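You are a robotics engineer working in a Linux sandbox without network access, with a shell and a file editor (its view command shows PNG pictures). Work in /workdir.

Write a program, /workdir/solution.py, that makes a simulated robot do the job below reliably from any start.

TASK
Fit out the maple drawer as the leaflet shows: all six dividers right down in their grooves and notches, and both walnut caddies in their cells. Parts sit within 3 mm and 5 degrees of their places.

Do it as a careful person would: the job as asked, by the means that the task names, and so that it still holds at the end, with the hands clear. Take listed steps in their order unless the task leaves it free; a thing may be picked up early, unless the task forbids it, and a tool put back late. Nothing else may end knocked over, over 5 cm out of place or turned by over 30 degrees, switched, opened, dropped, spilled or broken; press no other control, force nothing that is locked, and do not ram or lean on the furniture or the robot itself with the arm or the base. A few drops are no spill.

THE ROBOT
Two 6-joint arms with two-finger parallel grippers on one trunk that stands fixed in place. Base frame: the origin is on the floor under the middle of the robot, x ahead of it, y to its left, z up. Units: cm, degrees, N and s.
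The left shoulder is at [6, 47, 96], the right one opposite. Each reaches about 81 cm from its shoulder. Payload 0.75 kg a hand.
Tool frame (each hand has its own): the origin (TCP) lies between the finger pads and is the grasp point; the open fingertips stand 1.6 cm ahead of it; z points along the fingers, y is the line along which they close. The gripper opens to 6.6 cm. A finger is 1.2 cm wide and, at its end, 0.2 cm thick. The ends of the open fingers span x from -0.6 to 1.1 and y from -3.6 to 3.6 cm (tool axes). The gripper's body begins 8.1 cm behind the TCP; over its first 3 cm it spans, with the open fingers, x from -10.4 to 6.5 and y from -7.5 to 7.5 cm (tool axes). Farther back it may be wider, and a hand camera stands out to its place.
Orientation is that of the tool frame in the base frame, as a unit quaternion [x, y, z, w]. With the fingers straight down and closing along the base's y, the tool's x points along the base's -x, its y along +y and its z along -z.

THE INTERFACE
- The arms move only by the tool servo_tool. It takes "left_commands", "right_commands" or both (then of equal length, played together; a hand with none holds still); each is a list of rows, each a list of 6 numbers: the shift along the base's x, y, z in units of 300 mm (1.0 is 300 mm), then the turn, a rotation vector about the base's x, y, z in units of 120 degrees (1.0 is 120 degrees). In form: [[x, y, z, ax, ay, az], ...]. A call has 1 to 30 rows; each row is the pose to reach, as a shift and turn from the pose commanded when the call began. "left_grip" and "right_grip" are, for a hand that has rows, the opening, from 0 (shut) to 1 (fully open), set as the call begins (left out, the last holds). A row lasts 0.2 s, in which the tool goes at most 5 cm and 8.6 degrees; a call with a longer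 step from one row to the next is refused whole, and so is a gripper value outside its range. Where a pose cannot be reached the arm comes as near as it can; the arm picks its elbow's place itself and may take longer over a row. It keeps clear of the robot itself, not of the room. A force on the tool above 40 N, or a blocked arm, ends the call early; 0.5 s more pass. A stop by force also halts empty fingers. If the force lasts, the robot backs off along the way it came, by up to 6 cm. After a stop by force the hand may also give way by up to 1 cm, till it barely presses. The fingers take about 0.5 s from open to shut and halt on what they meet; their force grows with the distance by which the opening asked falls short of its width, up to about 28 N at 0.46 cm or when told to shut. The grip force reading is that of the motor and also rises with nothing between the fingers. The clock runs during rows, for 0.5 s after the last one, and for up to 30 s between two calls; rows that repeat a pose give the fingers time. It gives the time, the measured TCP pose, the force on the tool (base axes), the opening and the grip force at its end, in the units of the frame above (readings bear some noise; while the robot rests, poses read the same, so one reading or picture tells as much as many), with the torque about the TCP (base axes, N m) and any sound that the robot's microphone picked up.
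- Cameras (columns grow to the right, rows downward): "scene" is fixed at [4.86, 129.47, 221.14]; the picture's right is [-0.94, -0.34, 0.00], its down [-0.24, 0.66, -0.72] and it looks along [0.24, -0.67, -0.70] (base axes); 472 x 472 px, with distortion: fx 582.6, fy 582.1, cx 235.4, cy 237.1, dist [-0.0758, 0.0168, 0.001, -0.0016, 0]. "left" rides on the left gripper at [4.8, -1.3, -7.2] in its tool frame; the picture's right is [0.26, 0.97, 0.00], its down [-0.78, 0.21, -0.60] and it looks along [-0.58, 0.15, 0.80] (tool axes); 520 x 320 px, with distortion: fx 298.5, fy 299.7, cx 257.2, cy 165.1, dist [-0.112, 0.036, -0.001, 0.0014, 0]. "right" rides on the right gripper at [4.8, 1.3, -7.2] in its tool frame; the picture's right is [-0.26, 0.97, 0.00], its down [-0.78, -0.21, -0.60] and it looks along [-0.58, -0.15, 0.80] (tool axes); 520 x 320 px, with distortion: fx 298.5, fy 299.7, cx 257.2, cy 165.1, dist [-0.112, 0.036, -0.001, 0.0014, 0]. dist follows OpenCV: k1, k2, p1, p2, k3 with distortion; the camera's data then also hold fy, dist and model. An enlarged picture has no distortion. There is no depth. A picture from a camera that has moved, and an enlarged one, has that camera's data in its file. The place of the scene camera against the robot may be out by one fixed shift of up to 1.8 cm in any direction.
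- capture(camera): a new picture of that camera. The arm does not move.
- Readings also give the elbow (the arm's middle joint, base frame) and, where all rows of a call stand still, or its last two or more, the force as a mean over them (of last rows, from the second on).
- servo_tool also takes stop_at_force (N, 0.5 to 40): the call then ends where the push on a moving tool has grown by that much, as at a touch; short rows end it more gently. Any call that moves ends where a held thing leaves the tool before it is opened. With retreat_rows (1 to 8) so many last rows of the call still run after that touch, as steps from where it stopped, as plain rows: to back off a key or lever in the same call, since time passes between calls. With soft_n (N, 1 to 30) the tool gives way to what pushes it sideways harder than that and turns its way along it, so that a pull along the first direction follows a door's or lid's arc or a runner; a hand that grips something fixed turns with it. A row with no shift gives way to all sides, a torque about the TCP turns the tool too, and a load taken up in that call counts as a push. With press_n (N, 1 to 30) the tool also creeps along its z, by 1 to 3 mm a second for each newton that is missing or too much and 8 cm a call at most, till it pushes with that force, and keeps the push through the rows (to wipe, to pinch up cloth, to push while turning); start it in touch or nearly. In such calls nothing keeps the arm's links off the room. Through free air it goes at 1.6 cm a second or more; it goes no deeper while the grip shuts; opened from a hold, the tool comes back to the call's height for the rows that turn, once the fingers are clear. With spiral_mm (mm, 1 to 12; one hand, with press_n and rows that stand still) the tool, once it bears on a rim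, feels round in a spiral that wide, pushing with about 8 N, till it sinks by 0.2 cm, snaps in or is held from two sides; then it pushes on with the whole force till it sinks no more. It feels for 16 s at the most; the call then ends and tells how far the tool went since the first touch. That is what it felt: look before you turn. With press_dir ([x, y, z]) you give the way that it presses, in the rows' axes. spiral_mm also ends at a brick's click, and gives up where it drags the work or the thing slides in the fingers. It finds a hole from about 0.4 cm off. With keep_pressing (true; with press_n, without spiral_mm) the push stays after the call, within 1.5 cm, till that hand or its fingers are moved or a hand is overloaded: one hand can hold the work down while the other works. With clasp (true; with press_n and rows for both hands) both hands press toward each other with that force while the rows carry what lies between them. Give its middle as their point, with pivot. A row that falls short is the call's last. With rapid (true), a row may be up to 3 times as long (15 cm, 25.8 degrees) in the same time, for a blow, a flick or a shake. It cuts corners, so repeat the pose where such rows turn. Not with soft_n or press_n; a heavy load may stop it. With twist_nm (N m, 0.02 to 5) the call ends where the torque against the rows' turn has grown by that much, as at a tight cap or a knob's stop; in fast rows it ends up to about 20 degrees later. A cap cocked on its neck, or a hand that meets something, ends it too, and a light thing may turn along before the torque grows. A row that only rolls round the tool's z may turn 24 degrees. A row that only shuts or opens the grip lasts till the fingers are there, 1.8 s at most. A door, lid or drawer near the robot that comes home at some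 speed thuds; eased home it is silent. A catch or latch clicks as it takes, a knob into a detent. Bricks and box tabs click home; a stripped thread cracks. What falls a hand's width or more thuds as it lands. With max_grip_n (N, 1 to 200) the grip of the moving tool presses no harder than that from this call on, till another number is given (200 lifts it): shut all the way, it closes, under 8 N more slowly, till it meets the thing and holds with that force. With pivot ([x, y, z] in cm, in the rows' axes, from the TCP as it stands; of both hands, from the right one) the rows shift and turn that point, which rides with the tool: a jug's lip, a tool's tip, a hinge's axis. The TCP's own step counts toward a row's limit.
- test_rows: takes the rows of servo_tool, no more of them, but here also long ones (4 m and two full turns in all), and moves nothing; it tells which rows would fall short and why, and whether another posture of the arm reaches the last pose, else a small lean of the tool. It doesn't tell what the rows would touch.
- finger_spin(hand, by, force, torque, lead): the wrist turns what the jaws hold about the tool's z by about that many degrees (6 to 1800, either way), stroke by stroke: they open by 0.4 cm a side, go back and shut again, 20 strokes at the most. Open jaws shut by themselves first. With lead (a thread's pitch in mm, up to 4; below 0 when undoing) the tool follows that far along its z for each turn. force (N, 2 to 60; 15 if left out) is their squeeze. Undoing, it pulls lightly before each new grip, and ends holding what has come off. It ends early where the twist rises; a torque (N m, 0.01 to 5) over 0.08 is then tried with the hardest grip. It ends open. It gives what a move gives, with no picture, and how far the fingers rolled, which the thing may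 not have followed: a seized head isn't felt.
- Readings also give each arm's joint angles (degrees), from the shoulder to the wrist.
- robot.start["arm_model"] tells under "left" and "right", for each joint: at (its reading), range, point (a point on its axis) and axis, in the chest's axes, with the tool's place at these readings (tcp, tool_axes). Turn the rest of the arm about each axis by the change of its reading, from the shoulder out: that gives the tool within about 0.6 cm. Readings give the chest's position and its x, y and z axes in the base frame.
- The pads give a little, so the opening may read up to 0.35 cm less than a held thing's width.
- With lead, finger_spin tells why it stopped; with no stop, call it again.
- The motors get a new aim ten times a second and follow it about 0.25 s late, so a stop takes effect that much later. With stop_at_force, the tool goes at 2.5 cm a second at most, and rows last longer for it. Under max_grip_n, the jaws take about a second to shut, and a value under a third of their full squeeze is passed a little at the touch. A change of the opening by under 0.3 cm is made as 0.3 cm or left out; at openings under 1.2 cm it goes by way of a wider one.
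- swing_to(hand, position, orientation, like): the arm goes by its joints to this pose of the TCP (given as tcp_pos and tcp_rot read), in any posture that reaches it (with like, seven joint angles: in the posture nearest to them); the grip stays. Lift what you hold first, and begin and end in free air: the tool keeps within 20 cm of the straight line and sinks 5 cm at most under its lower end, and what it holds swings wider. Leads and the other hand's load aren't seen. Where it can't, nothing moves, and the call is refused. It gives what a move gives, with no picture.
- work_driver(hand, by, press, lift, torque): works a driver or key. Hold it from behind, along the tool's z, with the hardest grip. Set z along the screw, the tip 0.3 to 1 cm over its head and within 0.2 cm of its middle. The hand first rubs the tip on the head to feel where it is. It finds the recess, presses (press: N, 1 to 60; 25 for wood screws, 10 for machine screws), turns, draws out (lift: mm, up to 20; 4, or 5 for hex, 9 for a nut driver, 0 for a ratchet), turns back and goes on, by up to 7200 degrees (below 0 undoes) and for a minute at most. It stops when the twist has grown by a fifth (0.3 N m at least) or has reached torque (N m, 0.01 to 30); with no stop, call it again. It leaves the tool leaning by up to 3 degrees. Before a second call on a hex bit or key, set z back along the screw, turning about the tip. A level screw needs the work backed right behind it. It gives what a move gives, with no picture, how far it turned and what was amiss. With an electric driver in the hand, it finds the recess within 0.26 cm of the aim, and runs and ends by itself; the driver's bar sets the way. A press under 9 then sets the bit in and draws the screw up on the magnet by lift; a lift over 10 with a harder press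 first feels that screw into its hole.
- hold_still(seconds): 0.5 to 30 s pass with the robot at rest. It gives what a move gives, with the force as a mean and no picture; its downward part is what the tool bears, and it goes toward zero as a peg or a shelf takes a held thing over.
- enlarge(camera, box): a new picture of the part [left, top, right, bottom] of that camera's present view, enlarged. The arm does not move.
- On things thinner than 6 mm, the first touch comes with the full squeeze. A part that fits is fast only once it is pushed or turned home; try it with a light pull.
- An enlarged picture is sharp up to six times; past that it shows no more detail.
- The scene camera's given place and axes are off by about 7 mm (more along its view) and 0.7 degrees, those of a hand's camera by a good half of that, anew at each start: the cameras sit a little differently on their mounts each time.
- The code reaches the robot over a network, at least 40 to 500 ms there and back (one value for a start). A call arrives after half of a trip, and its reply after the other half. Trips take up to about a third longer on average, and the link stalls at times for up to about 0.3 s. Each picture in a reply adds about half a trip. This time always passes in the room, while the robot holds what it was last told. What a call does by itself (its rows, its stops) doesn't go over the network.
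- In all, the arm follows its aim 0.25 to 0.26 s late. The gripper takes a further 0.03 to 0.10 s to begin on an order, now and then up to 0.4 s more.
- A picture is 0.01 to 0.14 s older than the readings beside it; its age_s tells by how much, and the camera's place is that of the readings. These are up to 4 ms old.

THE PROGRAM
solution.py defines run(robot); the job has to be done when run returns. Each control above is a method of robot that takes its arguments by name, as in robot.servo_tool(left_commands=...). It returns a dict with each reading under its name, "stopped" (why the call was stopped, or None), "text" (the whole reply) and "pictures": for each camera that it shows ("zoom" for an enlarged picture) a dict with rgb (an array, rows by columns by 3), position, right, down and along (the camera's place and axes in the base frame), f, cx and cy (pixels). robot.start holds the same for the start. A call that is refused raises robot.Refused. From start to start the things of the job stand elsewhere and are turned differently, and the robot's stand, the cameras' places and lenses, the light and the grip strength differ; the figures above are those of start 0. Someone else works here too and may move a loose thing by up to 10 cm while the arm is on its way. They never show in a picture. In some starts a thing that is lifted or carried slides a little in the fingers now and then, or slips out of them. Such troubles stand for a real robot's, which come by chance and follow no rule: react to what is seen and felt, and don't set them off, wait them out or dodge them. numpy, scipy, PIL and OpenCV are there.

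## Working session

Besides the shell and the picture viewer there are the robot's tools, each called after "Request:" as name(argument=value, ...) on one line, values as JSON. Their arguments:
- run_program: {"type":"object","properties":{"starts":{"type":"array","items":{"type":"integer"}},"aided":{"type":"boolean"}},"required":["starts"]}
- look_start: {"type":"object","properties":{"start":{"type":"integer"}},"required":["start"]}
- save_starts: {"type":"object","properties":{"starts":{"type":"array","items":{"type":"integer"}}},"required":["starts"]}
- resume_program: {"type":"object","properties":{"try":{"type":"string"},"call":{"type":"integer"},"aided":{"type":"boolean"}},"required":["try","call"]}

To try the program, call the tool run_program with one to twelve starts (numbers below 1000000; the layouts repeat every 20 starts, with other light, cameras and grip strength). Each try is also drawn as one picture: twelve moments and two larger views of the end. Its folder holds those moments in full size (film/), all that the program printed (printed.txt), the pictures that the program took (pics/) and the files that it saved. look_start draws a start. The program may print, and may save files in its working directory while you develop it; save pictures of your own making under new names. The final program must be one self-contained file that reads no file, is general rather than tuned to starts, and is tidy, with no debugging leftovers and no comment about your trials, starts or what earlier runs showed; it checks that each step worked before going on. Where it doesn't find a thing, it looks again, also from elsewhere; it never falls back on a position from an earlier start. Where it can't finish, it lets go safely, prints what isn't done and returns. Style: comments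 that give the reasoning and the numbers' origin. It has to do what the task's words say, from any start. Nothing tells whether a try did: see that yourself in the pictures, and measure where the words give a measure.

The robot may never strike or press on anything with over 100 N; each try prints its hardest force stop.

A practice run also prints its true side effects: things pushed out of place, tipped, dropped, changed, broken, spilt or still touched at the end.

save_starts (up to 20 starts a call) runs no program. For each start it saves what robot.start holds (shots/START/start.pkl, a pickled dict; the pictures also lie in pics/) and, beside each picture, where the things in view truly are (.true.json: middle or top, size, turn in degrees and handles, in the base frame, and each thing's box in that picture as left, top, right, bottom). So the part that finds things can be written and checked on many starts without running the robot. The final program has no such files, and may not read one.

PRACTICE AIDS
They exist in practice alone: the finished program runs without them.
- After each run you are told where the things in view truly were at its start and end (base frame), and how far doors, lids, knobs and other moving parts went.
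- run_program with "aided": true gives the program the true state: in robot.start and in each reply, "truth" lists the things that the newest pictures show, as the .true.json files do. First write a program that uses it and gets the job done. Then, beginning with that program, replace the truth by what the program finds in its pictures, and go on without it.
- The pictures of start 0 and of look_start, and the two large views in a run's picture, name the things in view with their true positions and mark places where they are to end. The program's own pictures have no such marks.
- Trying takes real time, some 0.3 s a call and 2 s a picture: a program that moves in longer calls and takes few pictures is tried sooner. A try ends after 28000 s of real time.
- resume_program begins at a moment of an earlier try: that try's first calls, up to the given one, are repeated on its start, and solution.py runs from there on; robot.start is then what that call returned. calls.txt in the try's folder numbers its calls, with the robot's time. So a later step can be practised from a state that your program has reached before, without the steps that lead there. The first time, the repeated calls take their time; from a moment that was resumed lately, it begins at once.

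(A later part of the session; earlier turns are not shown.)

```bash
cd /workdir; cat src/p7_plan.py
```

```text
# ---------------------------------------------------------------- planning

AJAR = 2.6      # the opening with which the fingers pass a plate: 9 mm to spare on each side
LIFT = 8.6      # this far above its place, a part clears the drawer's rim by over 2 cm
PEEK = 3.4      # this far from a grasp, the open fingers are still clear of the part
RELAY = 6.0     # the cost of one more move: about that of a grasp 10 cm off the middle
HALF_TURN = pose(rot(Z, np.pi))


class Grasp:
    """A tool pose in a part's axes, the side (out) from which the hand comes, and the width
    between the pads. The fingertips may be aimed by give into what the part lies on."""

    def __init__(self, cost, pose, out, width, give=0.0):
        self.cost, self.pose, self.out, self.width, self.give = cost, pose, out, width, give
        self.opening = min(max(width + 1.4, AJAR), OPEN)

    def back(self, distance):
        return pose(p=distance * self.out) @ self.pose

    def way(self):
        """Tool poses and openings as the hand comes to the part."""
        return [(self.back(self.give), self.opening), (self.back(PEEK), OPEN), (self.back(LIFT), OPEN)]

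    def suits(self, shape, pads):
        """Whether the hand passes the part, and these points, in tool axes, are on its wood."""
        solid = np.tile(np.eye(4), (len(shape.boxes), 1, 1)), shape.boxes[:, 0], shape.boxes[:, 1]
        return (box_distance(moved(self.pose, hand_balls(self.opening)), solid) > 0.4
                and all(box_distance(point[None], solid) < 0 for point in np.c_[pads, np.zeros(len(pads))]))


@functools.lru_cache(maxsize=None)
def pinches(shape):
    """The grasps in which a part can be put in: from above, on its upright plate. Leaning along
    the plate gains reach. Off the middle, the part may turn in the fingers."""
    pad, found = [[x, 0, z] for x in (-0.4, 0.45, 1.3) for z in (0, 1.4)], []
    for along, lean, flip in itertools.product(np.arange(-11.25, 11.3, 0.75), range(-45, 46, 5), (0, np.pi)):
        # The middle of the pads, 4 mm off the tool's axis, comes 1 cm below the top edge.
        G = pose(rot(Y, lean * DEG) @ rot(Z, flip) @ DOWN, (along, 0, shape.high[Z] - 1)) @ pose(p=(-0.4, 0, 0))
        grasp = Grasp((along / 4) ** 2 + (lean / 28) ** 2, G, np.eye(3)[Z], 0.8 if shape is SHAPES['caddy'] else THICK)
        if grasp.suits(shape, apply(G, pad)):
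            found.append(grasp)
    return found


@functools.lru_cache(maxsize=None)
def holds(shape):
    """The grasps for a part that has fallen: from any side, across either axis. Where that is too
    wide for the fingers, their tips come to stand on the side instead, to drag the part."""
    found = []
    for side, across, sign in itertools.product((X, Y, Z), (X, Y, Z), (-1, 1)):
        if side == across:
            continue
        out, closing = sign * np.eye(3)[side], np.eye(3)[across]
        face = pose(np.c_[np.cross(closing, out), closing, out], shape.middle + out * shape.half)
        width, ends = 2 * shape.half[across], shape.half[3 - side - across] - 0.7
        depths = [0] if width > OPEN else [2.2] if width < 1 else [0.75, 1.5]
        for along, lean, flip, depth in itertools.product(np.linspace(-ends, ends, 2 * int(ends / 1.1) + 1)
                                                          if ends > 0 else [0], range(-45, 46, 15), (0, np.pi), depths):
            G = face @ pose(rot(Y, lean * DEG) @ rot(Z, flip) @ DOWN, (along, 0, -depth)) @ pose(p=(-0.45, 0, -1.6))
            cost = (np.hypot(along, shape.half[side] - depth) / 5) ** 2 + (lean / 30) ** 2 + 2 * (depth < 1)
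            grasp = Grasp(cost, G, out, width, give=0.7 * (depth < 1))
            pads = [[along + x, y * (width / 2 - 0.1), -0.2] for x in (-0.6, 0, 0.6) for y in (-1, 1)]
            if width > OPEN or grasp.suits(shape, apply(face, pads)):
                found.append(grasp)
    return found


def strain(arm, poses):
    """How near to a straight elbow, a straight wrist or a limit the arm is at these tool poses."""
    cost = 0
    for T in poses:
        q = arm.angles_for(T)
        if q is None:
            return np.inf
        bends = np.array([q[2] - arm.links.crank, q[4]]) / DEG
        cost += (np.maximum(38 - bends, 0) ** 2).sum() / 150 + (q[3] / 2) ** 2 + (q[5] / 2.8) ** 8
    return cost


def squeeze(room):
    """The cost of coming this near to something."""
    return (max(1.2 - room, 0) / 0.5) ** 2 if room > 0.35 else np.inf


def meeting(held, opening, grasp):
    """The cost of a grasp on a part that the other hand has at the tool pose held."""
    taker = np.concatenate([moved(G, hand_balls(wide, SHUN)) for G, wide in grasp.way()])
    return squeeze(ball_distance(moved(held, hand_balls(opening)), taker) - 0.3)


def cheapest(options, extra):
    """The best of some options (cost, ...), with a further cost added that is slow to work out."""
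    best = (np.inf,)
    for cost, *option in sorted(options, key=lambda option: option[0]):
        if cost >= best[0]:
            break
        best = min(best, (cost + extra(*option), *option), key=lambda option: option[0])
    return best


class Planner(Survey):
    """Choosing hands and grasps. Neither arm reaches everything, so a part may have to be stood
    down in the drawer's middle by one hand and taken on by the other. One that has fallen over
    is picked up as it lies and handed to the other hand, which can then pinch it from above.

    Poses of parts are in the drawer's axes; None stands for "in a hand"."""

    def reach(self, arm, P, grasp):
        if P is None:
            return np.inf if arm.held else 0
        T = self.drawer.pose() @ P
        return strain(arm, [T @ grasp.back(LIFT), T @ grasp.pose])

    def crowding(self, arm, P, grasp, boxes):
        if P is None:
            giver = self.other(arm)
            return meeting(inv(giver.held.local), giver.width + 1.4, grasp)
        T, room = self.drawer.pose() @ P, np.inf
        for tool, opening in [(T @ G, wide) for G, wide in grasp.way()] + [(raised(T @ grasp.pose, LIFT), AJAR)]:
            q = arm.angles_for(tool)
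            if q is None or room < 0.35:
                return np.inf
            room = min(room, box_distance(arm.balls(q, opening), boxes))
        return squeeze(room)

    def offers(self, start, grasps):
        """(cost, arm, grasp) for each way of taking a part that is within reach."""
        options = ((grasp.cost + self.misses[grasp] + self.reach(arm, start, grasp), arm, grasp)
                   for arm in self.arms for grasp in grasps)
        return [option for option in options if option[0] < np.inf]

    def leg(self, part, start, goals):
        """The cheapest (cost, arm, grasp, goal) for one move."""
        boxes = self.boxes(without=[part])
        options = [(cost + self.reach(arm, goal, grasp), arm, grasp, goal)
                   for cost, arm, grasp in self.offers(start, pinches(part.shape)) for goal in goals]
        return cheapest(options, lambda arm, grasp, goal: sum(self.crowding(arm, P, grasp, boxes) for P in (start, goal)))

    def stands(self, part):
        """Where a part can stand for a while, with a cost where that is tight: a divider on
        the floor of a lane or cell, a caddy on top of a crossing."""
        if part in self.caddies:
            spots = itertools.product((FRONT_RAIL, BACK_RAIL), (-INNER, INNER), [FLOOR + TALL])
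        else:
            spots = itertools.product(((FRONT_RAIL + WALL - HALF_X) / 2, (FRONT_RAIL + BACK_RAIL) / 2), [0], [FLOOR])
        boxes = self.boxes(without=[part])
        for spot, turn in itertools.product(spots, range(0, 360, 10)):
            P = pose(rot(Z, turn * DEG), spot)
            room = box_distance(part_balls(part.shape, self.drawer.pose() @ raised(P, 1), 0.6), boxes)
            if room > 0.4:
                yield 3 * max(1 - room, 0), P

    def relay(self, part, start, goals):
        """The cheapest first move by way of a stand, with the cost of both moves."""
        onward = [(RELAY + tight + self.leg(part, stand, goals)[0], stand) for tight, stand in self.stands(part)]
        cost, *stand = cheapest(onward, lambda stand: self.leg(part, start, [stand])[0])
        return (cost, *self.leg(part, start, stand)[1:]) if stand else (cost,)

    def rescue(self, part, start, goals):
        """The cheapest (cost, arm, grasp, None) for just taking a part, so that the other hand
        has room for a pinch that gets it further."""
        boxes = self.boxes(without=[part])
        onward = {self.other(arm): [(grasp.cost + min(3 * RELAY, *(self.reach(arm, goal, grasp) for goal in goals)), grasp)
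                                    for grasp in pinches(part.shape)] for arm in self.arms}
        least = {arm: min(cost for cost, _ in options) for arm, options in onward.items()}

        def extra(arm, grasp, _):
            cost = self.crowding(arm, start, grasp, boxes) - least[arm]
            if cost < np.inf:
                cost += cheapest(onward[arm], lambda pinch: meeting(grasp.pose, grasp.opening, pinch))[0]
            return cost

        offers = self.offers(start, [grasp for grasp in holds(part.shape) if grasp.width < OPEN])
        return cheapest([(cost + least[arm], arm, grasp, None) for cost, arm, grasp in offers], extra)

    def shove(self, part, start):
        """The cheapest (cost, arm, grasp, place) for dragging a part to where it can be taken."""
        K, boxes, options = self.drawer.pose(), self.boxes(without=[part]), []
        grasps = [grasp for grasp in holds(part.shape) if (start[:3, :3] @ grasp.out)[Z] > 0.65]
        heading = np.arctan2(start[Y, X], start[X, X])
        for length, turn in itertools.product((1.5, 3, 4.5, 7), np.arange(0, 360, 45) * DEG):
            path = [pose(p=rot(Z, heading + turn)[:, X] * gone) @ start for gone in np.arange(0, length + 0.1, 0.5)]
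            room = [box_distance(part_balls(part.shape, K @ raised(P, 0.2), 0.8), boxes) for P in path]
            if min(room) > min(room[0], 0) - 0.1:
                ease = cheapest(self.offers(path[-1], [grasp for grasp in grasps if grasp.width < OPEN]),
                                lambda arm, grasp: self.crowding(arm, path[-1], grasp, boxes))[0]
                options += [(cost + length / 2 + min(ease, 5 * RELAY + 5 * self.rng.random()), arm, grasp, path[-1])
                            for cost, arm, grasp in self.offers(start, [grasp for grasp in grasps if grasp.width > OPEN])]
        return cheapest(options, lambda arm, grasp, place: sum(self.crowding(arm, P, grasp, boxes) for P in (start, place)))

    def plan(self, part, goals):
        """The next move towards one of the goals, as (cost, arm, grasp, place)."""
        start = None if any(arm.held for arm in self.arms) else part.pose_in(self.drawer)
        best = self.leg(part, start, goals)
        if best[0] > RELAY:
            best = min(best, self.relay(part, start, goals), key=lambda option: option[0])
        if best[0] == np.inf:
            best = self.rescue(part, start, goals)
        if best[0] == np.inf and start is not None:
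            best = self.shove(part, start)
        return best

    def rendezvous(self, taker, grasp):
        """Angles for the hand that holds a part at which the other one can take it over: low
        above the drawer, so that it would not fall far."""
        giver = self.other(taker)
        held, boxes = inv(giver.held.local), self.boxes(without=[giver.held])
        K, centred, options = self.drawer.pose(), pose(p=-giver.held.shape.middle), []
        for _ in range(12000):
            place = self.rng.uniform((-8, -10, 13), (6, 10, 32))
            T = K @ pose(Rotation.from_quat(self.rng.normal(size=4)).as_matrix(), place) @ centred
            cost = strain(giver, [T @ held, T @ held @ pose(p=(0, 0, -LIFT))])
            if cost < np.inf:
                options.append((cost + strain(taker, [T @ grasp.back(LIFT), T @ grasp.pose]) + place[Z] / 5, T))

        def crowding(T):
            giving = self.balls(giver, giver.angles_for(T @ held))
            taking = np.concatenate([taker.balls(taker.angles_for(T @ grasp.back(d)), AJAR) for d in (0, LIFT)])
            apart = ball_distance(giving[giving[:, 3] >= 4], taking[taking[:, 3] >= 4])     # wrists and arms
            return squeeze(min(box_distance(np.r_[giving, taking], boxes) - 3, apart - 5))

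        cost, *T = cheapest(options, crowding)
        print('   rendezvous', cost, len(options), T and T[0][:3, 3])  # dbg
        return giver.angles_for(T[0] @ held) if T else None
```

```bash
cd /workdir; cat src/p8_fit.py src/p9_job.py
```

```text
# ---------------------------------------------------------------- handling

SEATED = spread((0.03, 0.035, 0.03), (0.6, 0.08, 0.15))      # a divider's play in its grooves


class Handler(Planner):
    """Taking a part, watching it with the other hand's camera, and letting it go."""

    def around(self, part):
        corners = apply(part.pose(), part.shape.corners * [1.15, 1.15, 1])
        return np.r_[corners, corners - (0, 0, 3)]

    def approach(self, arm, part, grasp):
        """Come to just short of a grasp, looking twice on the way: someone may have moved the
        part meanwhile, or it may have slid in the other hand. A hand that leans much has the
        part in view only the second time."""
        self.go(arm, arm.angles_for(part.pose() @ grasp.back(LIFT)))
        for distance in (LIFT, PEEK):
            if distance < LIFT:
                arm.line(part.pose() @ grasp.back(distance), 0.9)
            elif len(Edges(self.view(arm), self.known, [part]).owner) < 60:
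                continue
            self.other(arm).check_grip()
            part.loosen(spread(0.05, 0.2) * (5 if self.other(arm).held else 1), grasp.pose)
            if not any(part in self.examine(self.photograph(arm), part) for _ in range(2)):
                raise Astray(f'the {part.name} is not where it was')
        arm.grip(grasp.opening)

    def take(self, arm, part, grasp):
        """Grasp a part, and lift it or have the other hand let it go."""
        giver = self.other(arm)
        if giver.held:
            self.go(giver, self.rendezvous(arm, grasp))
        self.approach(arm, part, grasp)
        T, arm.width = part.pose() @ grasp.pose, grasp.width
        arm.line(T, 0.5, free=not grasp.give, stop_at_force=15)
        if norm(gap(arm.tool.pose(), T)[:3]) < 0.8:
            arm.grip(0)
        print('   opening', arm.opening, gap(arm.tool.pose(), T) * [10, 10, 10, 57, 57, 57])  # dbg
        if not arm.grips():
            self.misses[grasp] += 3
            self.withdraw(arm, part.pose()[:3, :3] @ grasp.out)
            raise Astray(f'the fingers missed the {part.name}')
        # The pads set the plane of a pinched plate. Within it, the pose is as good as the approach was.
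        part.reset(arm.tool, inv(grasp.pose), np.zeros(6))
        part.loosen(spread((0.25, 0.02, 0.25), (0.3 if grasp.width < 1 else 4, 1.5, 0.3)), grasp.pose)
        arm.held, part.seat = part, None
        if giver.held:
            giver.held = None
            self.withdraw(giver, -giver.tool.pose()[:3, Z])
        else:
            arm.line(raised(T, 2), 0.4, free=False)
            arm.check_grip()
            arm.line(raised(T, LIFT), 0.9)
        arm.check_grip()

    def withdraw(self, arm, way=None):
        """Open a little, as the fingers may stand close to a wall, and draw back before opening
        fully: as steeply as the fingers' plane allows, unless the way is given."""
        start = arm.tool.pose()
        if way is None:
            way = unit(start[:3, X] * start[Z, X] + start[:3, Z] * (start[Z, Z] - 0.01))
        arm.grip(max(AJAR, arm.width + 1.4))
        for distance, pace in ((3.5, 0.5), (7.5, 1.0)):
            if arm.angles_for(pose(p=distance * way) @ start, 3 * DEG) is not None:
                arm.line(pose(p=distance * way) @ start, pace)
        arm.grip(OPEN)

    def drag(self, arm, part, grasp, place):
        """Pull a part along under two fingertips. Aimed 6 mm too deep, they press with some newtons."""
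        self.approach(arm, part, grasp)
        arm.width = grasp.width
        for T in (part.pose(), self.drawer.pose() @ place):
            arm.line(T @ grasp.back(-0.6), 0.4, free=False, stop_at_force=20)
        self.withdraw(arm)

    def station(self, arm, place):
        """Send the other arm to where its camera tells most about the held part."""
        watcher, part, K = self.other(arm), arm.held, self.drawer.pose()
        lowered = np.r_[self.balls(arm), self.balls(arm, arm.angles_for(self.carry_to(arm, place), 0))]
        prior = np.diag(spread(0.3, 1.5) ** -2)
        ends = [np.c_[np.eye(3), -skew(corner)] for corner in part.shape.corners]

        def doubt(q):
            view = self.planned_view(watcher, q)
            edges = Edges(view, self.known, [part], 5)
            C = np.linalg.inv(prior + edges.slope.T * edges.precision(view) @ edges.slope)
            return sum(np.trace(A @ C @ A.T) for A in ends)

        size = part.shape.high[X]
        options = [q for q in self.viewpoints(watcher, apply(K @ place, (0, 0, 6)), (18 + size / 2, 32 + size / 2), 60)
                   if ball_distance(watcher.balls(q), lowered) > 6]
        for q in sorted(options, key=doubt)[:5]:
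            route = self.route(watcher, q)
            if route and watcher.travel(route):
                return

    def views_of(self, part, arm):
        """Pictures of a part from the free hand, the scene camera and the hand that works on it,
        which looks along its plate. Each tells least about the direction of its own sight."""
        for camera in (self.other(arm), None, arm):
            yield self.photograph(camera, self.around(part) if camera is not arm else None)

    def watch(self, arm):
        """Measure the held part against the drawer. It turns easily in the fingers, the arm bends
        under a push, and what is fitted has play. Gives the part's pose in the drawer's axes."""
        part = arm.held
        arm.hand.loosen(0.5 * arm.WANDER)
        for divider in self.dividers:
            if divider.seat is not None:
                divider.relax(0.8, SEATED, divider.seat)
        for slip in (1, 5, 12, 12):
            arm.check_grip()
            if slip > 5:
                self.station(arm, part.pose_in(self.drawer))
            part.loosen(slip * spread((0.1, 0.005, 0.1), (0.05, 1.2, 0.05)), inv(part.local))
            if sum(part in self.examine(view, part) for view in self.views_of(part, arm)) >= 2 - (slip > 5):
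                return part.pose_in(self.drawer)
        raise Trouble(f'the {part.name} is not seen in the fingers')

    def carry_to(self, arm, P):
        """The tool's pose that puts the held part at P, given in the drawer's axes."""
        return self.drawer.pose() @ P @ inv(arm.held.local)

    def show(self, arm, place):
        """Have a first look at the held part, from where the way to a place will be in view."""
        arm.check_grip()
        self.station(arm, place)
        self.watch(arm)

    def bring(self, arm, above, place):
        """Carry the held part to a pose above its place."""
        self.go(arm, arm.angles_for(self.carry_to(arm, above)))
        self.show(arm, place)

    def steer(self, arm, target, within, free):
        """Take the held part to a pose by sight. The joints stick, so the aim is moved on by
        what is missing. Gives the shift that is left."""
        aim = target
        for _ in range(5):
            arm.line(self.carry_to(arm, aim), free=free, stop_at_force=20)
            miss = gap(self.watch(arm), target)[:3]
            self.note2(arm, target, miss)  # dbg
            if (abs(miss) < within).all() or miss[Z] > 0.6:
                break
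            aim = pose(p=-0.6 * miss.clip(-0.2, 0.2)) @ aim
        return miss

    def lower(self, arm, place, stages):
        """Lower the held part through stages (height above its place, tolerances). Where it
        lands on something, it goes back a stage."""
        stage = 0
        for _ in range(len(stages) + 12):
            height, within = stages[stage]
            miss = self.steer(arm, raised(place, height), within, free=stage == 0 or 0.5 < height < 4)
            stage = stage + 1 if miss[Z] < 0.35 else max(stage - 1, 0)
            if stage == len(stages):
                return
        raise Trouble(f'the {arm.held.name} does not go down')

    def set_down(self, arm, place):
        self.bring(arm, raised(place, RIM + 2.8 - place[Z, 3]), place)
        self.lower(arm, place, [(0.8, (0.3, 0.3, 0.5)), (-0.1, (0.4, 0.4, 0.2))])

    def drop_in(self, arm, cell):
        """A caddy has 1.5 mm of play to the back and front, where it has to pass the rim and then
        the dividers' tops, and 3 mm to the sides. Pressed on the floor it would skid, so it
        is let go a millimetre above that."""
        self.bring(arm, raised(cell, LIFT), cell)
        tight, loose = (0.08, 0.18, 0.3), (0.25, 0.25, 0.3)
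        self.lower(arm, cell, [(6.35, tight), (5.4, tight), (4.3, loose), (1.0, loose), (0.1, (0.2, 0.1, 0.2))])

    def let_go(self, arm):
        arm.held.reset(self.drawer, arm.held.pose_in(self.drawer), spread(0.15, 1.0))
        arm.held = None
        self.withdraw(arm)

    def put_by(self, arm):
        """Lower the held part straight down until it rests on something."""
        part, T = arm.held, arm.tool.pose()
        boxes, depth = self.boxes(without=[part]), 0.0
        while (box_distance(np.r_[part_balls(part.shape, raised(part.pose(), -depth), 0.6),
                                  moved(raised(T, -depth), hand_balls(arm.opening))], boxes) > 0
               and arm.angles_for(raised(T, -depth - 0.1), 3 * DEG) is not None):
            depth += 0.1
        arm.line(raised(T, -depth), 0.5, free=False, stop_at_force=15)

    def confirm(self, arm, part):
        """See where a part has come to rest."""
        if not sum(part in self.examine(view, part) for view in self.views_of(part, arm)):
            raise Astray(f'the {part.name} is not where it was left')


class Insertion:
    """The way of a held divider into its place. Grooves and notches have lead-ins at their sides,
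    but lengthwise there is half a millimetre of play, which is finer than the arm moves. So one
    end goes in first, 2 mm short of its groove's back, and is eased against that; then the rest
    follows. A stage that failed is taken back and done again.

    Poses are told by the depths of the two bottom corners below the rim, the leading one first,
    by the shift towards the leading end, and by how far the other end is swung aside."""

    PLAY, DIP = 0.05, 0.55

    def __init__(self, handler, arm, goal):
        self.handler, self.arm, self.part, self.goal = handler, arm, arm.held, goal
        # A short divider has a groove at its front end only. The others lead with the end that
        # is nearer to the fingers, so that they cannot wedge.
        self.short = self.part.name == 'short divider'
        self.tilt = 0.0 if self.short else 1.1
        self.turn = HALF_TURN if self.short or inv(self.part.local)[X, 3] < 0 else pose()
        self.half = self.part.shape.high[X]
        self.mouth = goal @ self.turn @ pose(p=(self.half, 0, RIM - FLOOR))     # the leading corner at the rim
        self.beside = 0.0       # a trial shift to the side, for when the sight misleads
        self.drift = 0.0        # how far the other end has been seen to stray aside as it comes down

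    def pose(self, first, second, shift=0.0, aside=0.0):
        R = rot(Z, -aside / (2 * self.half)) @ rot(Y, (first - second) / (2 * self.half))
        return self.mouth @ pose(R, (shift, self.beside, -first)) @ pose(p=(-self.half, 0, 0)) @ self.turn

    def state(self):
        """The shift, and the sideways offsets and depths of both corners, as now believed."""
        P = inv(self.mouth) @ self.part.pose_in(self.handler.drawer) @ self.turn
        x, y, z = apply(P, [(self.half, 0, 0), (-self.half, 0, 0)]).T
        return x[0], y - self.beside, -z

    def move(self, first, second, shift=0.0, aside=0.0, pace=0.3, look=True):
        T = self.handler.carry_to(self.arm, self.pose(first, second, shift, aside))
        self.arm.line(T, pace, free=first < 0, stop_at_force=20)
        before = self.state()  # dbg
        if look:
            self.handler.watch(self.arm)
        self.handler.note(self.arm, (first, second, shift, aside), before, self.state() if look else None)  # dbg
        return self.state()

    def engage(self):
        """From just above the rim, dip the leading corner in."""
        short = self.PLAY - 0.22
        for _ in range(3):
            shift, offsets, _ = self.move(-0.55, -0.55 - self.tilt, short, pace=0.4)
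            if max(abs(shift - short), abs(offsets[0])) < 0.18:
                break
        for depth in (self.DIP, self.DIP + 0.2):
            shift, _, depths = self.move(depth, depth - self.tilt, short)
            if depths[0] > self.DIP / 2:
                return shift > self.PLAY - GROOVE + 0.02
        return False

    def ease(self, first, second):
        """Lead it against the groove's back. The joints stick, so the aim may have to go beyond
        that; too far beyond, the other end swings aside. Gives the aim that did it, or None."""
        aim = np.array([self.PLAY + 0.04, 0])
        for _ in range(5):
            shift, offsets, _ = self.move(first, second, *aim, look=False)
            miss = np.array([min(shift - self.PLAY + 0.03, 0), offsets[1]])
            if miss[0] > -0.03 and abs(miss[1]) < 0.1:
                return aim
            aim -= np.clip(miss * [1, 0.6], -0.1, 0.1)
            if aim[0] > self.PLAY + 0.3:
                break
        return None

    def enter(self):
        """Get both ends in, to below the dividers' tops, which are 0.8 under the rim."""
        if not self.engage():
            return False
        for harder in (0, 0.04, 0.08):
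            aim = self.ease(self.DIP, self.DIP - self.tilt)
            if aim is None:
                return False
            if not self.short:
                _, offsets, depths = self.move(0.6, 0.7, aim[0] + harder, aim[1] - self.drift)
                if depths.min() < 0.25:
                    self.drift = np.clip(self.drift + 0.7 * offsets[1], -0.3, 0.3)
                    continue
            return self.move(1.7, 1.7, aim[0] - 0.04, pace=0.4)[2].min() > 1.1
        return False

    def cross(self):
        """Pass the depth of 3.4, where the notches' ends meet. No second groove lines a short
        divider up for that, so it stays against the back of its first."""
        lead = self.PLAY + 0.05 if self.short else 0.0
        for _ in range(3):
            if self.move(4.3, 4.3, lead, pace=0.4)[2].min() > 3.85:
                return True
            self.move(2.7, 2.7, lead)
            aim = self.ease(2.7, 2.7)
            lead = lead if aim is None else aim[0]
        return False

    def seat(self):
        """Go down to the floor, aiming a little deeper for the arm's lag."""
        floor = RIM - FLOOR
        return any(self.move(floor + more, floor + more)[2].min() > floor - 0.2 for more in (0.15, 0.3, 0.45))

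    def run(self):
        self.handler.bring(self.arm, self.pose(-2.8, -2.8 - self.tilt), self.goal)
        for attempt, self.beside in enumerate((0, 0, 0, 0.12, -0.12, 0, 0.2, -0.2, 0, 0)):
            if attempt % 3 == 2:
                self.handler.station(self.arm, self.goal)
            if self.enter() and self.cross() and self.seat():
                return
        raise Trouble(f'the {self.part.name} does not go in')


# ---------------------------------------------------------------- the job

def places():
    """Where each part belongs, in the leaflet's order. Rails and caddies fit either way round."""
    def both_ways(P):
        return [P, P @ HALF_TURN]
    return ([both_ways(pose(rot(Z, np.pi / 2), (x, 0, FLOOR))) for x in (BACK_RAIL, FRONT_RAIL)]
            + [[pose(p=(x, side * y, FLOOR))] for x, y in ((0, INNER), (SHORT_AT, OUTER)) for side in (1, -1)]
            + [both_ways(pose(p=(CELL[X], side * CELL[Y], FLOOR))) for side in (-1, 1)])


class Fitter(Handler):
    """The job from beginning to end."""

    def seat_of(self, part, goals):
        """The goal that the part sits in, if any. The task allows 3 mm and 5 degrees; some of
        that is kept for errors of sight."""
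        middle = pose(p=(0, 0, TALL / 2))
        for goal in goals if part in self.known else ():
            miss = gap(part.pose_in(self.drawer) @ middle, goal @ middle)
            if norm(miss[:3]) < 0.21 and norm(miss[3:]) < 3.75 * DEG:
                return goal
        return None

    def advance(self, part, goals):
        """Make the next move with a part."""
        cost, *move = self.plan(part, goals)
        if not move:
            raise Trouble(f'no hand gets at the {part.name}')
        arm, grasp, place = move
        print(part.name, f'cost {cost:.1f}', arm.name, grasp.pose[:3, 3], grasp.pose[:3, 2], grasp.width, None if place is None else place[:3, 3], len(self.robot.calls))  # dbg
        if grasp.width > OPEN:
            self.drag(arm, part, grasp, place)
            return self.locate(part)
        self.take(arm, part, grasp)
        if place is None:
            return self.show(arm, part.pose_in(self.drawer))
        if not any(place is goal for goal in goals):
            self.set_down(arm, place)
            self.let_go(arm)
        elif part in self.caddies:
            self.drop_in(arm, place)
            self.let_go(arm)
        else:
            Insertion(self, arm, place).run()
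            self.let_go(arm)
            # Its grooves guide it; what is open is whether it is right down.
            part.reset(self.drawer, place, SEATED + spread((0, 0, 0.1), (0, 0.3, 0)))
        self.confirm(arm, part)
        print('   left at', gap(part.pose_in(self.drawer), place) * [10, 10, 10, 57, 57, 57])  # dbg

    def free_hands(self):
        for arm in self.arms:
            if arm.held and arm.grips():
                self.put_by(arm)
            if arm.held:
                self.let_go(arm)

    def fit_in(self, part, goals, trouble=None):
        """Get a part into its place. After any trouble it is looked for anew, and unless it has
        only shifted in a hand, put down first."""
        for _ in range(20):
            try:
                holders = [arm for arm in self.arms if arm.held and arm.grips()]
                if holders and isinstance(trouble, Astray):
                    self.show(holders[0], part.pose_in(self.drawer))
                elif trouble:
                    self.free_hands()
                    self.locate(part, likely=goals)
                trouble, part.seat = None, self.seat_of(part, goals)
                if part.seat is not None:
                    return
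                self.advance(part, goals)
            except (Trouble, self.robot.Refused) as new:
                print(f'Trying again: {new}.')
                trouble = new
        raise Trouble(f'the {part.name} could not be put in its place')

    def review(self):
        """Look at the full drawer from three sides, in case that later work has upset earlier.
        What is missed is looked for, and put right unless it is a rail that others lie on."""
        views, seen = [], []
        for _ in range(3):
            view = self.look_at(apply(self.drawer.pose(), (0, 0, RIM)), views)
            seen += self.examine(view)
            views.append(view.pin(self.drawer))
        for part, goals in zip(self.parts, places()):
            print('   review', part.name, seen.count(part), min((gap(part.pose_in(self.drawer), g) for g in goals), key=lambda d: norm(d[3:])) * [10, 10, 10, 57, 57, 57])  # dbg
            if part not in seen:
                part.seat = None
                self.locate(part, likely=goals)
                part.seat = self.seat_of(part, goals)
                if part not in self.parts[:2]:
                    self.fit_in(part, goals)

    def work(self):
        self.find_kit()
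        for arm in self.arms:
            self.calibrate(arm)
        self.locate(*self.caddies)
        print('kit', unstep(self.board.pose()))  # dbg
        for k, goals in enumerate(places()):
            checkpoint(self, k)  # dbg
            if k == len(self.dividers):     # the caddies are alike; each takes the cell that suits it
                self.parts[k:] = sorted(self.caddies, key=lambda caddy: self.plan(caddy, goals)[0])
            self.fit_in(self.parts[k], goals)
        self.review()

    def finish(self):
        """Leave the hands empty and clear, and tell what is not done."""
        for action in [self.free_hands] + [lambda arm=arm: self.go(arm, self.home(arm)) for arm in self.arms]:
            try:
                action()
            except (Trouble, self.robot.Refused) as trouble:
                print(f'While clearing away: {trouble}.')
        undone = [part.name for part in self.parts if part.seat is None]
        print('Not in place: ' + ', '.join(undone) + '.' if undone else 'The drawer is fitted out.')


def run(robot):
    fitter = Fitter(robot)
    try:
        fitter.work()
    except (Trouble, robot.Refused) as trouble:
        print(f'Giving up: {trouble}.')
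    finally:
        fitter.finish()
```

```bash
cd /workdir; cat dev/build.sh dev/rec.py dev/e6.py dev/b1.py dev/lk.py dev/ed.py; ls dev; ls -la /tmp/bench*
```

```text
#!/bin/bash
# usage: build.sh [dev tail files...]; with none, the clean program
cd /workdir; cat src/p*.py > dev/core.py; cat src/p*.py dev/rec.py > dev/full.py
if [ $# = 0 ]; then cat src/p*.py | grep -v '# dbg$' > solution.py; else cat src/p*.py $(for f in "$@"; do echo dev/$f; done) > solution.py; fi
python3 -m py_compile solution.py && rm -rf __pycache__
# ---- development only
import pickle, os, time
class Recorder:
    def __init__(s,robot):
        s._r=robot; s.Refused=robot.Refused; s.start=robot.start; s.calls=[]
    def __getattr__(s,name):
        f=getattr(s._r,name)
        def call(**kw):
            r=f(**kw); s.calls.append((name,kw,r)); return r
        return call
    def save(s): pickle.dump(dict(start=s.start,calls=s.calls),open('log.pkl','wb')); pickle.dump(LOOKLOG,open('looks.pkl','wb'))
np.set_printoptions(precision=2,suppress=True,linewidth=200)
def draw(view,sc=2):
    im=np.clip(view.rgb,0,255).astype(np.uint8); im[view.hidden]=im[view.hidden]//2+np.array([0,0,70],np.uint8)
    im=cv2.resize(im,None,fx=sc,fy=sc,interpolation=cv2.INTER_CUBIC)
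    return im
def overlay(w,view,sc=2):
    im=draw(view,sc); e=Edges(view,w.known,w.known[1:],5)
    for p in e.pixel: cv2.circle(im,tuple(np.round((p+.5)*sc-.5).astype(int)),1,(0,255,0),-1)
    return im
_examine=Workplace.examine
LOOKLOG=[]
DEV=dict(n=0,save=True,dir='.')
def examine(self,view,subject=None,**kw):
    t=time.process_time(); b=self.blur(view,self.drawer); before=[k.pose() for k in self.known]; view.refresh(); T0=view.T.copy()
    good=_examine(self,view,subject,**kw); DEV['n']+=1; held=[a.held for a in self.arms if a.held]
    LOOKLOG.append(dict(n=DEV['n'],call=len(getattr(self.robot,'calls',[])),hidden=np.packbits(view.hidden),size=view.hidden.shape,f=view.f,centre=view.centre,T=view.T.copy(),T0=T0,before=before,
        names=[k.name for k in self.known],poses=[k.pose() for k in self.known],seen=[k in good for k in self.known],held=[k in held for k in self.known],subject=[k is subject for k in self.known],
        cam='scene' if view.frame is self.scene else 'own' if any(a.held and a.hand is view.frame for a in self.arms) else 'hand'))
    cam='scene' if view.frame is self.scene else ([a.name for a in self.arms if a.hand is view.frame]+['pinned'])[0]
    print(f"  look {DEV['n']} call {len(getattr(self.robot,'calls',[]))} {cam} f{view.f:.0f} blur {b:.0f}",' '.join(f"{k.name[:3]}{'' if k in good else '!'}:{a:.2f}/{n}" for k,(a,n) in view.found.items() if n),f'{time.process_time()-t:.1f}s')
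    if DEV['save']: cv2.imwrite(f"{DEV['dir']}/v{DEV['n']:03d}.jpg",overlay(self,view)[...,::-1])
    return good
Workplace.examine=examine
def truth_of(robot,name,near):
    tr=[c[2]['truth'] for c in robot.calls[-6:] if c[2].get('truth')]
    key={'two-notch divider':'two-notch'}.get(name,name)
    ts=[t for t in (tr[-1] if tr else []) if key in t['name']]
    if not ts: return ''
    t=min(ts,key=lambda t:norm(np.array(t['centre'])-near)); return f"{t['centre']} {t['yaw']} {t['tilt']} {t['foot_top_z']}"
def note(self,arm,target,before,after):
    f=lambda e:'s%5.1f y%5.1f%5.1f d%5.1f%5.1f'%(10*e[0],*10*e[1],*10*e[2]); G=inv(arm.held.local)
    print('@  %5.1f%5.1f%5.1f%5.1f |'%tuple(10*np.array(target)),f(before),'->',f(after) if after else '',f'lean {np.arctan2(G[0,2],-G[2,2])/DEG:.1f}',G[[0,2],3],truth_of(self.robot,arm.held.name,arm.held.pose()[:3,3]) if after else '')
Fitter.note=note
class Saver(pickle.Pickler):
    def persistent_id(s,o):
        if isinstance(o,Recorder): return 'robot'
        if isinstance(o,type) and globals().get(o.__name__) is o: return 'class:'+o.__name__
        if isinstance(o,Shape): return 'shape:'+[k for k,v in SHAPES.items() if v is o][0]
def checkpoint(w,tag):
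    Saver(open(f'state_{tag}.pkl','wb')).dump((w,len(w.robot.calls)+DEV.get('base',0),{k:v for k,v in w.robot.start.items()})); print('checkpoint',tag,'at call',len(w.robot.calls)+DEV.get('base',0))
def restore(path,robot):
    class L(pickle.Unpickler):
        def persistent_load(s,k): return robot if k=='robot' else globals()[k[6:]] if k.startswith('class:') else SHAPES[k[6:]]
    w,n,start=L(open(path,'rb')).load(); DEV['base']=n; now=robot.start; robot.start=start
    return w,now
class End(BaseException): pass
class Replay:
    Refused=RuntimeError
    def __init__(s,path): L=pickle.load(open(path,'rb')); s.start=L['start']; s.log=L['calls']; s.n=0
    def __getattr__(s,name):
        def call(**kw):
            if s.n>=len(s.log): raise End
            n,k,r=s.log[s.n]; s.n+=1
            assert n==name and k.keys()==kw.keys(),(s.n,n,name,k.keys(),kw.keys())
            return r
        return call
def note2(self,arm,target,miss):
    G=inv(arm.held.local)
    print('@@ h %5.1f miss'%(10*target[2,3]-6),(10*miss).round(1),f'lean {np.arctan2(G[0,2],-G[2,2])/DEG:.1f}',G[[0,2],3],truth_of(self.robot,arm.held.name,arm.held.pose()[:3,3]))
Fitter.note2=note2
_line=Arm.line
LAGLOG=[]
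def line(self,B,pace=0.3,free=True,**o):
    q0=self.q.copy(); lags=self.lags.copy(); r=_line(self,B,pace,free,**o)
    if r and free: LAGLOG.append((self.name,q0,self.goal.copy(),self.q.copy(),lags,self.held is not None,pace)); pickle.dump(LAGLOG,open('lag.pkl','wb'))
    return r
Arm.line=line
_run=run
_rec=Survey.recognise
def recognise(self,part,near,likely,views):
    DEV['r']=DEV.get('r',0)+1
    if DEV['r']>2 and DEV['r']<30: Saver(open(f"rec_{DEV['r']}.pkl",'wb')).dump(((self,part,near,likely,views,truth_all(self.robot)),0,self.robot.start))
    _rec(self,part,near,likely,views); print('   truth',truth_of(self.robot,part.name,apply(part.pose(),part.shape.middle)),'rec',DEV['r'],'drawer',self.drawer.pose()[:3,3])
def truth_all(robot): return [c[2]['truth'] for c in robot.calls[-8:] if c[2].get('truth')]
Survey.recognise=recognise
_send=Arm.send
def send(self,*a,**k):
    if len(self.robot.calls)>DEV.get('cap',1000): raise End
    return _send(self,*a,**k)
Arm.send=send
def run(robot):
    rec=Recorder(robot); t=time.time()
    try: _run(rec)
    except End: print('CAPPED')
    finally: rec.save(); print('real',round(time.time()-t),'cpu',round(time.process_time()),'calls',len(rec.calls))
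# benchmark items: colour profiles across the model's edges of one body, at right and at wrong poses
import sys
import full18 as M
from full18 import *
from lk import *
rng=np.random.default_rng(int(sys.argv[1])); items=[]
OFF=np.arange(-14,14.1,.5)
def item(v,bodies,body):
    e=Edges(v,bodies,[body])
    if len(e.owner)<20: return None
    info=[]
    for sign in (-1,1):
        rays=v.rays(e.pixel+1.3*sign*e.across); far,which,normal=cast(bodies,v.T[:3,3],rays); hit=v.T[:3,3]+rays*far[:,None]
        wood=np.array([['maple','cherry','walnut','board'].index(x.shape.wood) for x in bodies]+[4])[which]
        for k in bodies: wood[(abs(apply(inv(k.pose()),hit)-k.shape.middle)<k.shape.hollow).all(1)]=5
        info.append(dict(wood=wood,which=which,normal=normal,hit=hit,local=apply(inv(bodies[1].pose()),hit)))
    along=e.across[:,None,None,::-1]*[1,-1]*np.array([[-2],[0],[2]])
    grid=e.pixel[:,None,None]+e.across[:,None,None]*OFF[:,None,None]+along
    u,vv=grid.reshape(len(grid),-1,2).astype(np.float32).transpose(2,0,1)
    col=cv2.remap(v.rgb,u,vv,cv2.INTER_CUBIC,borderMode=cv2.BORDER_REPLICATE).reshape(len(grid),-1,3,3).mean(2)
    hid=cv2.remap(v.hidden.astype(np.uint8),u,vv,cv2.INTER_NEAREST,borderValue=1).reshape(len(grid),-1,3).any(2)
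    return dict(col=col,hid=hid,a=info[0],b=info[1],slope=e.slope,edge=e.edge,depth=e.depth,f=v.f,name=body.name)
STOP={'018_start47':229,'018_start57':300}
for run in sys.argv[2:]:
    for L in looks(run):
        if L['call']>STOP.get(run,9999) or not any(L['seen']) or L['n']<6: continue
        b,v,bodies=rebuild(M,L)
        for k,body in enumerate(bodies):
            if k==0: continue
            p=0.5 if L['subject'][k] else 0.04
            if L['subject'][k] and not L['held'][k]: p=1
            if rng.random()>p: continue
            P=body.local; it=item(v,bodies,body)
            if it is None: continue
            meta=dict(run=run,n=L['n'],cam=L['cam'],held=L['held'][k],subject=L['subject'][k],seen=L['seen'][k])
            items.append(dict(it,good=True,**meta))
            if k>1:
                d=np.zeros(6); d[1]=rng.choice([-1,1])*rng.uniform(1.1,2.5); d[0]=rng.choice([-1,1])*rng.uniform(1,2.5); d[5]=rng.normal()*3*DEG
                body.local=P@step(d); it=item(v,bodies,body); body.local=P
                if it: items.append(dict(it,good=False,**meta))
    print(run,len(items),flush=True)
pickle.dump(items,open(f'/tmp/bench{sys.argv[1]}.pkl','wb'))
# rebuild a view and bodies from a dumped look
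import pickle, numpy as np
def looks(run):
    L=pickle.load(open(f'/workdir/runs/{run}/looks.pkl','rb')); calls=pickle.load(open(f'/workdir/runs/{run}/log.pkl','rb'))['calls']
    for l in L: l['rgb']=calls[l['call']-1][2]['pictures']['zoom']['rgb']; l['truth']=calls[l['call']-1][2].get('truth')
    return L
def rebuild(M,L):
    b=M.Belief(); cam=M.Frame(b,None,L['T'],np.zeros(6))
    bodies=[M.Body(b,n,None,P,np.zeros(6)) for n,P in zip(L['names'],L['poses'])]
    v=M.View(cam,np.eye(4),L['f'],L['centre'],L['size'][::-1]); v.develop(L['rgb'])
    v.hidden=np.unpackbits(L['hidden'])[:L['size'][0]*L['size'][1]].reshape(L['size'])>0
    return b,v,bodies
def sub(f,a,b):
    f='/workdir/src/'+f; s=open(f).read(); assert s.count(a)==1,(f,a,s.count(a)); open(f,'w').write(s.replace(a,b))
def between(f,a,b,new):
    f='/workdir/src/'+f; s=open(f).read(); i=s.index(a); j=s.index(b,i) if b else len(s); open(f,'w').write(s[:i]+new+s[j:])
MUJOCO_LOG.TXT
b1.py
base0.py
build.sh
core.py
cover.py
crop.py
drop.py
e1.py
e2.py
e3.py
e4.py
e5.py
e6.py
e7.py
e8.py
ed.py
fix12.pkl
fix3.pkl
fix6.pkl
full.py
full17.py
full18.py
kin0.py
kin1.py
lag.pkl
lk.py
m1.py
mont.py
plot.py
rec.py
rp.py
t1.py
t10.py
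t11.py
t12.py
t13.py
t14.py
t15.py
t16.py
t17.py
t18.py
t19.py
t2.py
t20.py
t21.py
t22.py
t23.py
t24.py
t25.py
t26.py
t27.py
t28.py
t29.py
t3.py
t30.py
t31.py
t32.py
t33.py
t34.py
t35.py
t36.py
t37.py
t38.py
t4.py
t5.py
t6.py
t7.py
t8.py
t9.py
vis0.py
-rw-r--r-- 1 agent agent 316589093 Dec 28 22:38 /tmp/bench0.pkl
-rw-r--r-- 1 agent agent 257409652 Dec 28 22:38 /tmp/bench1.pkl
```

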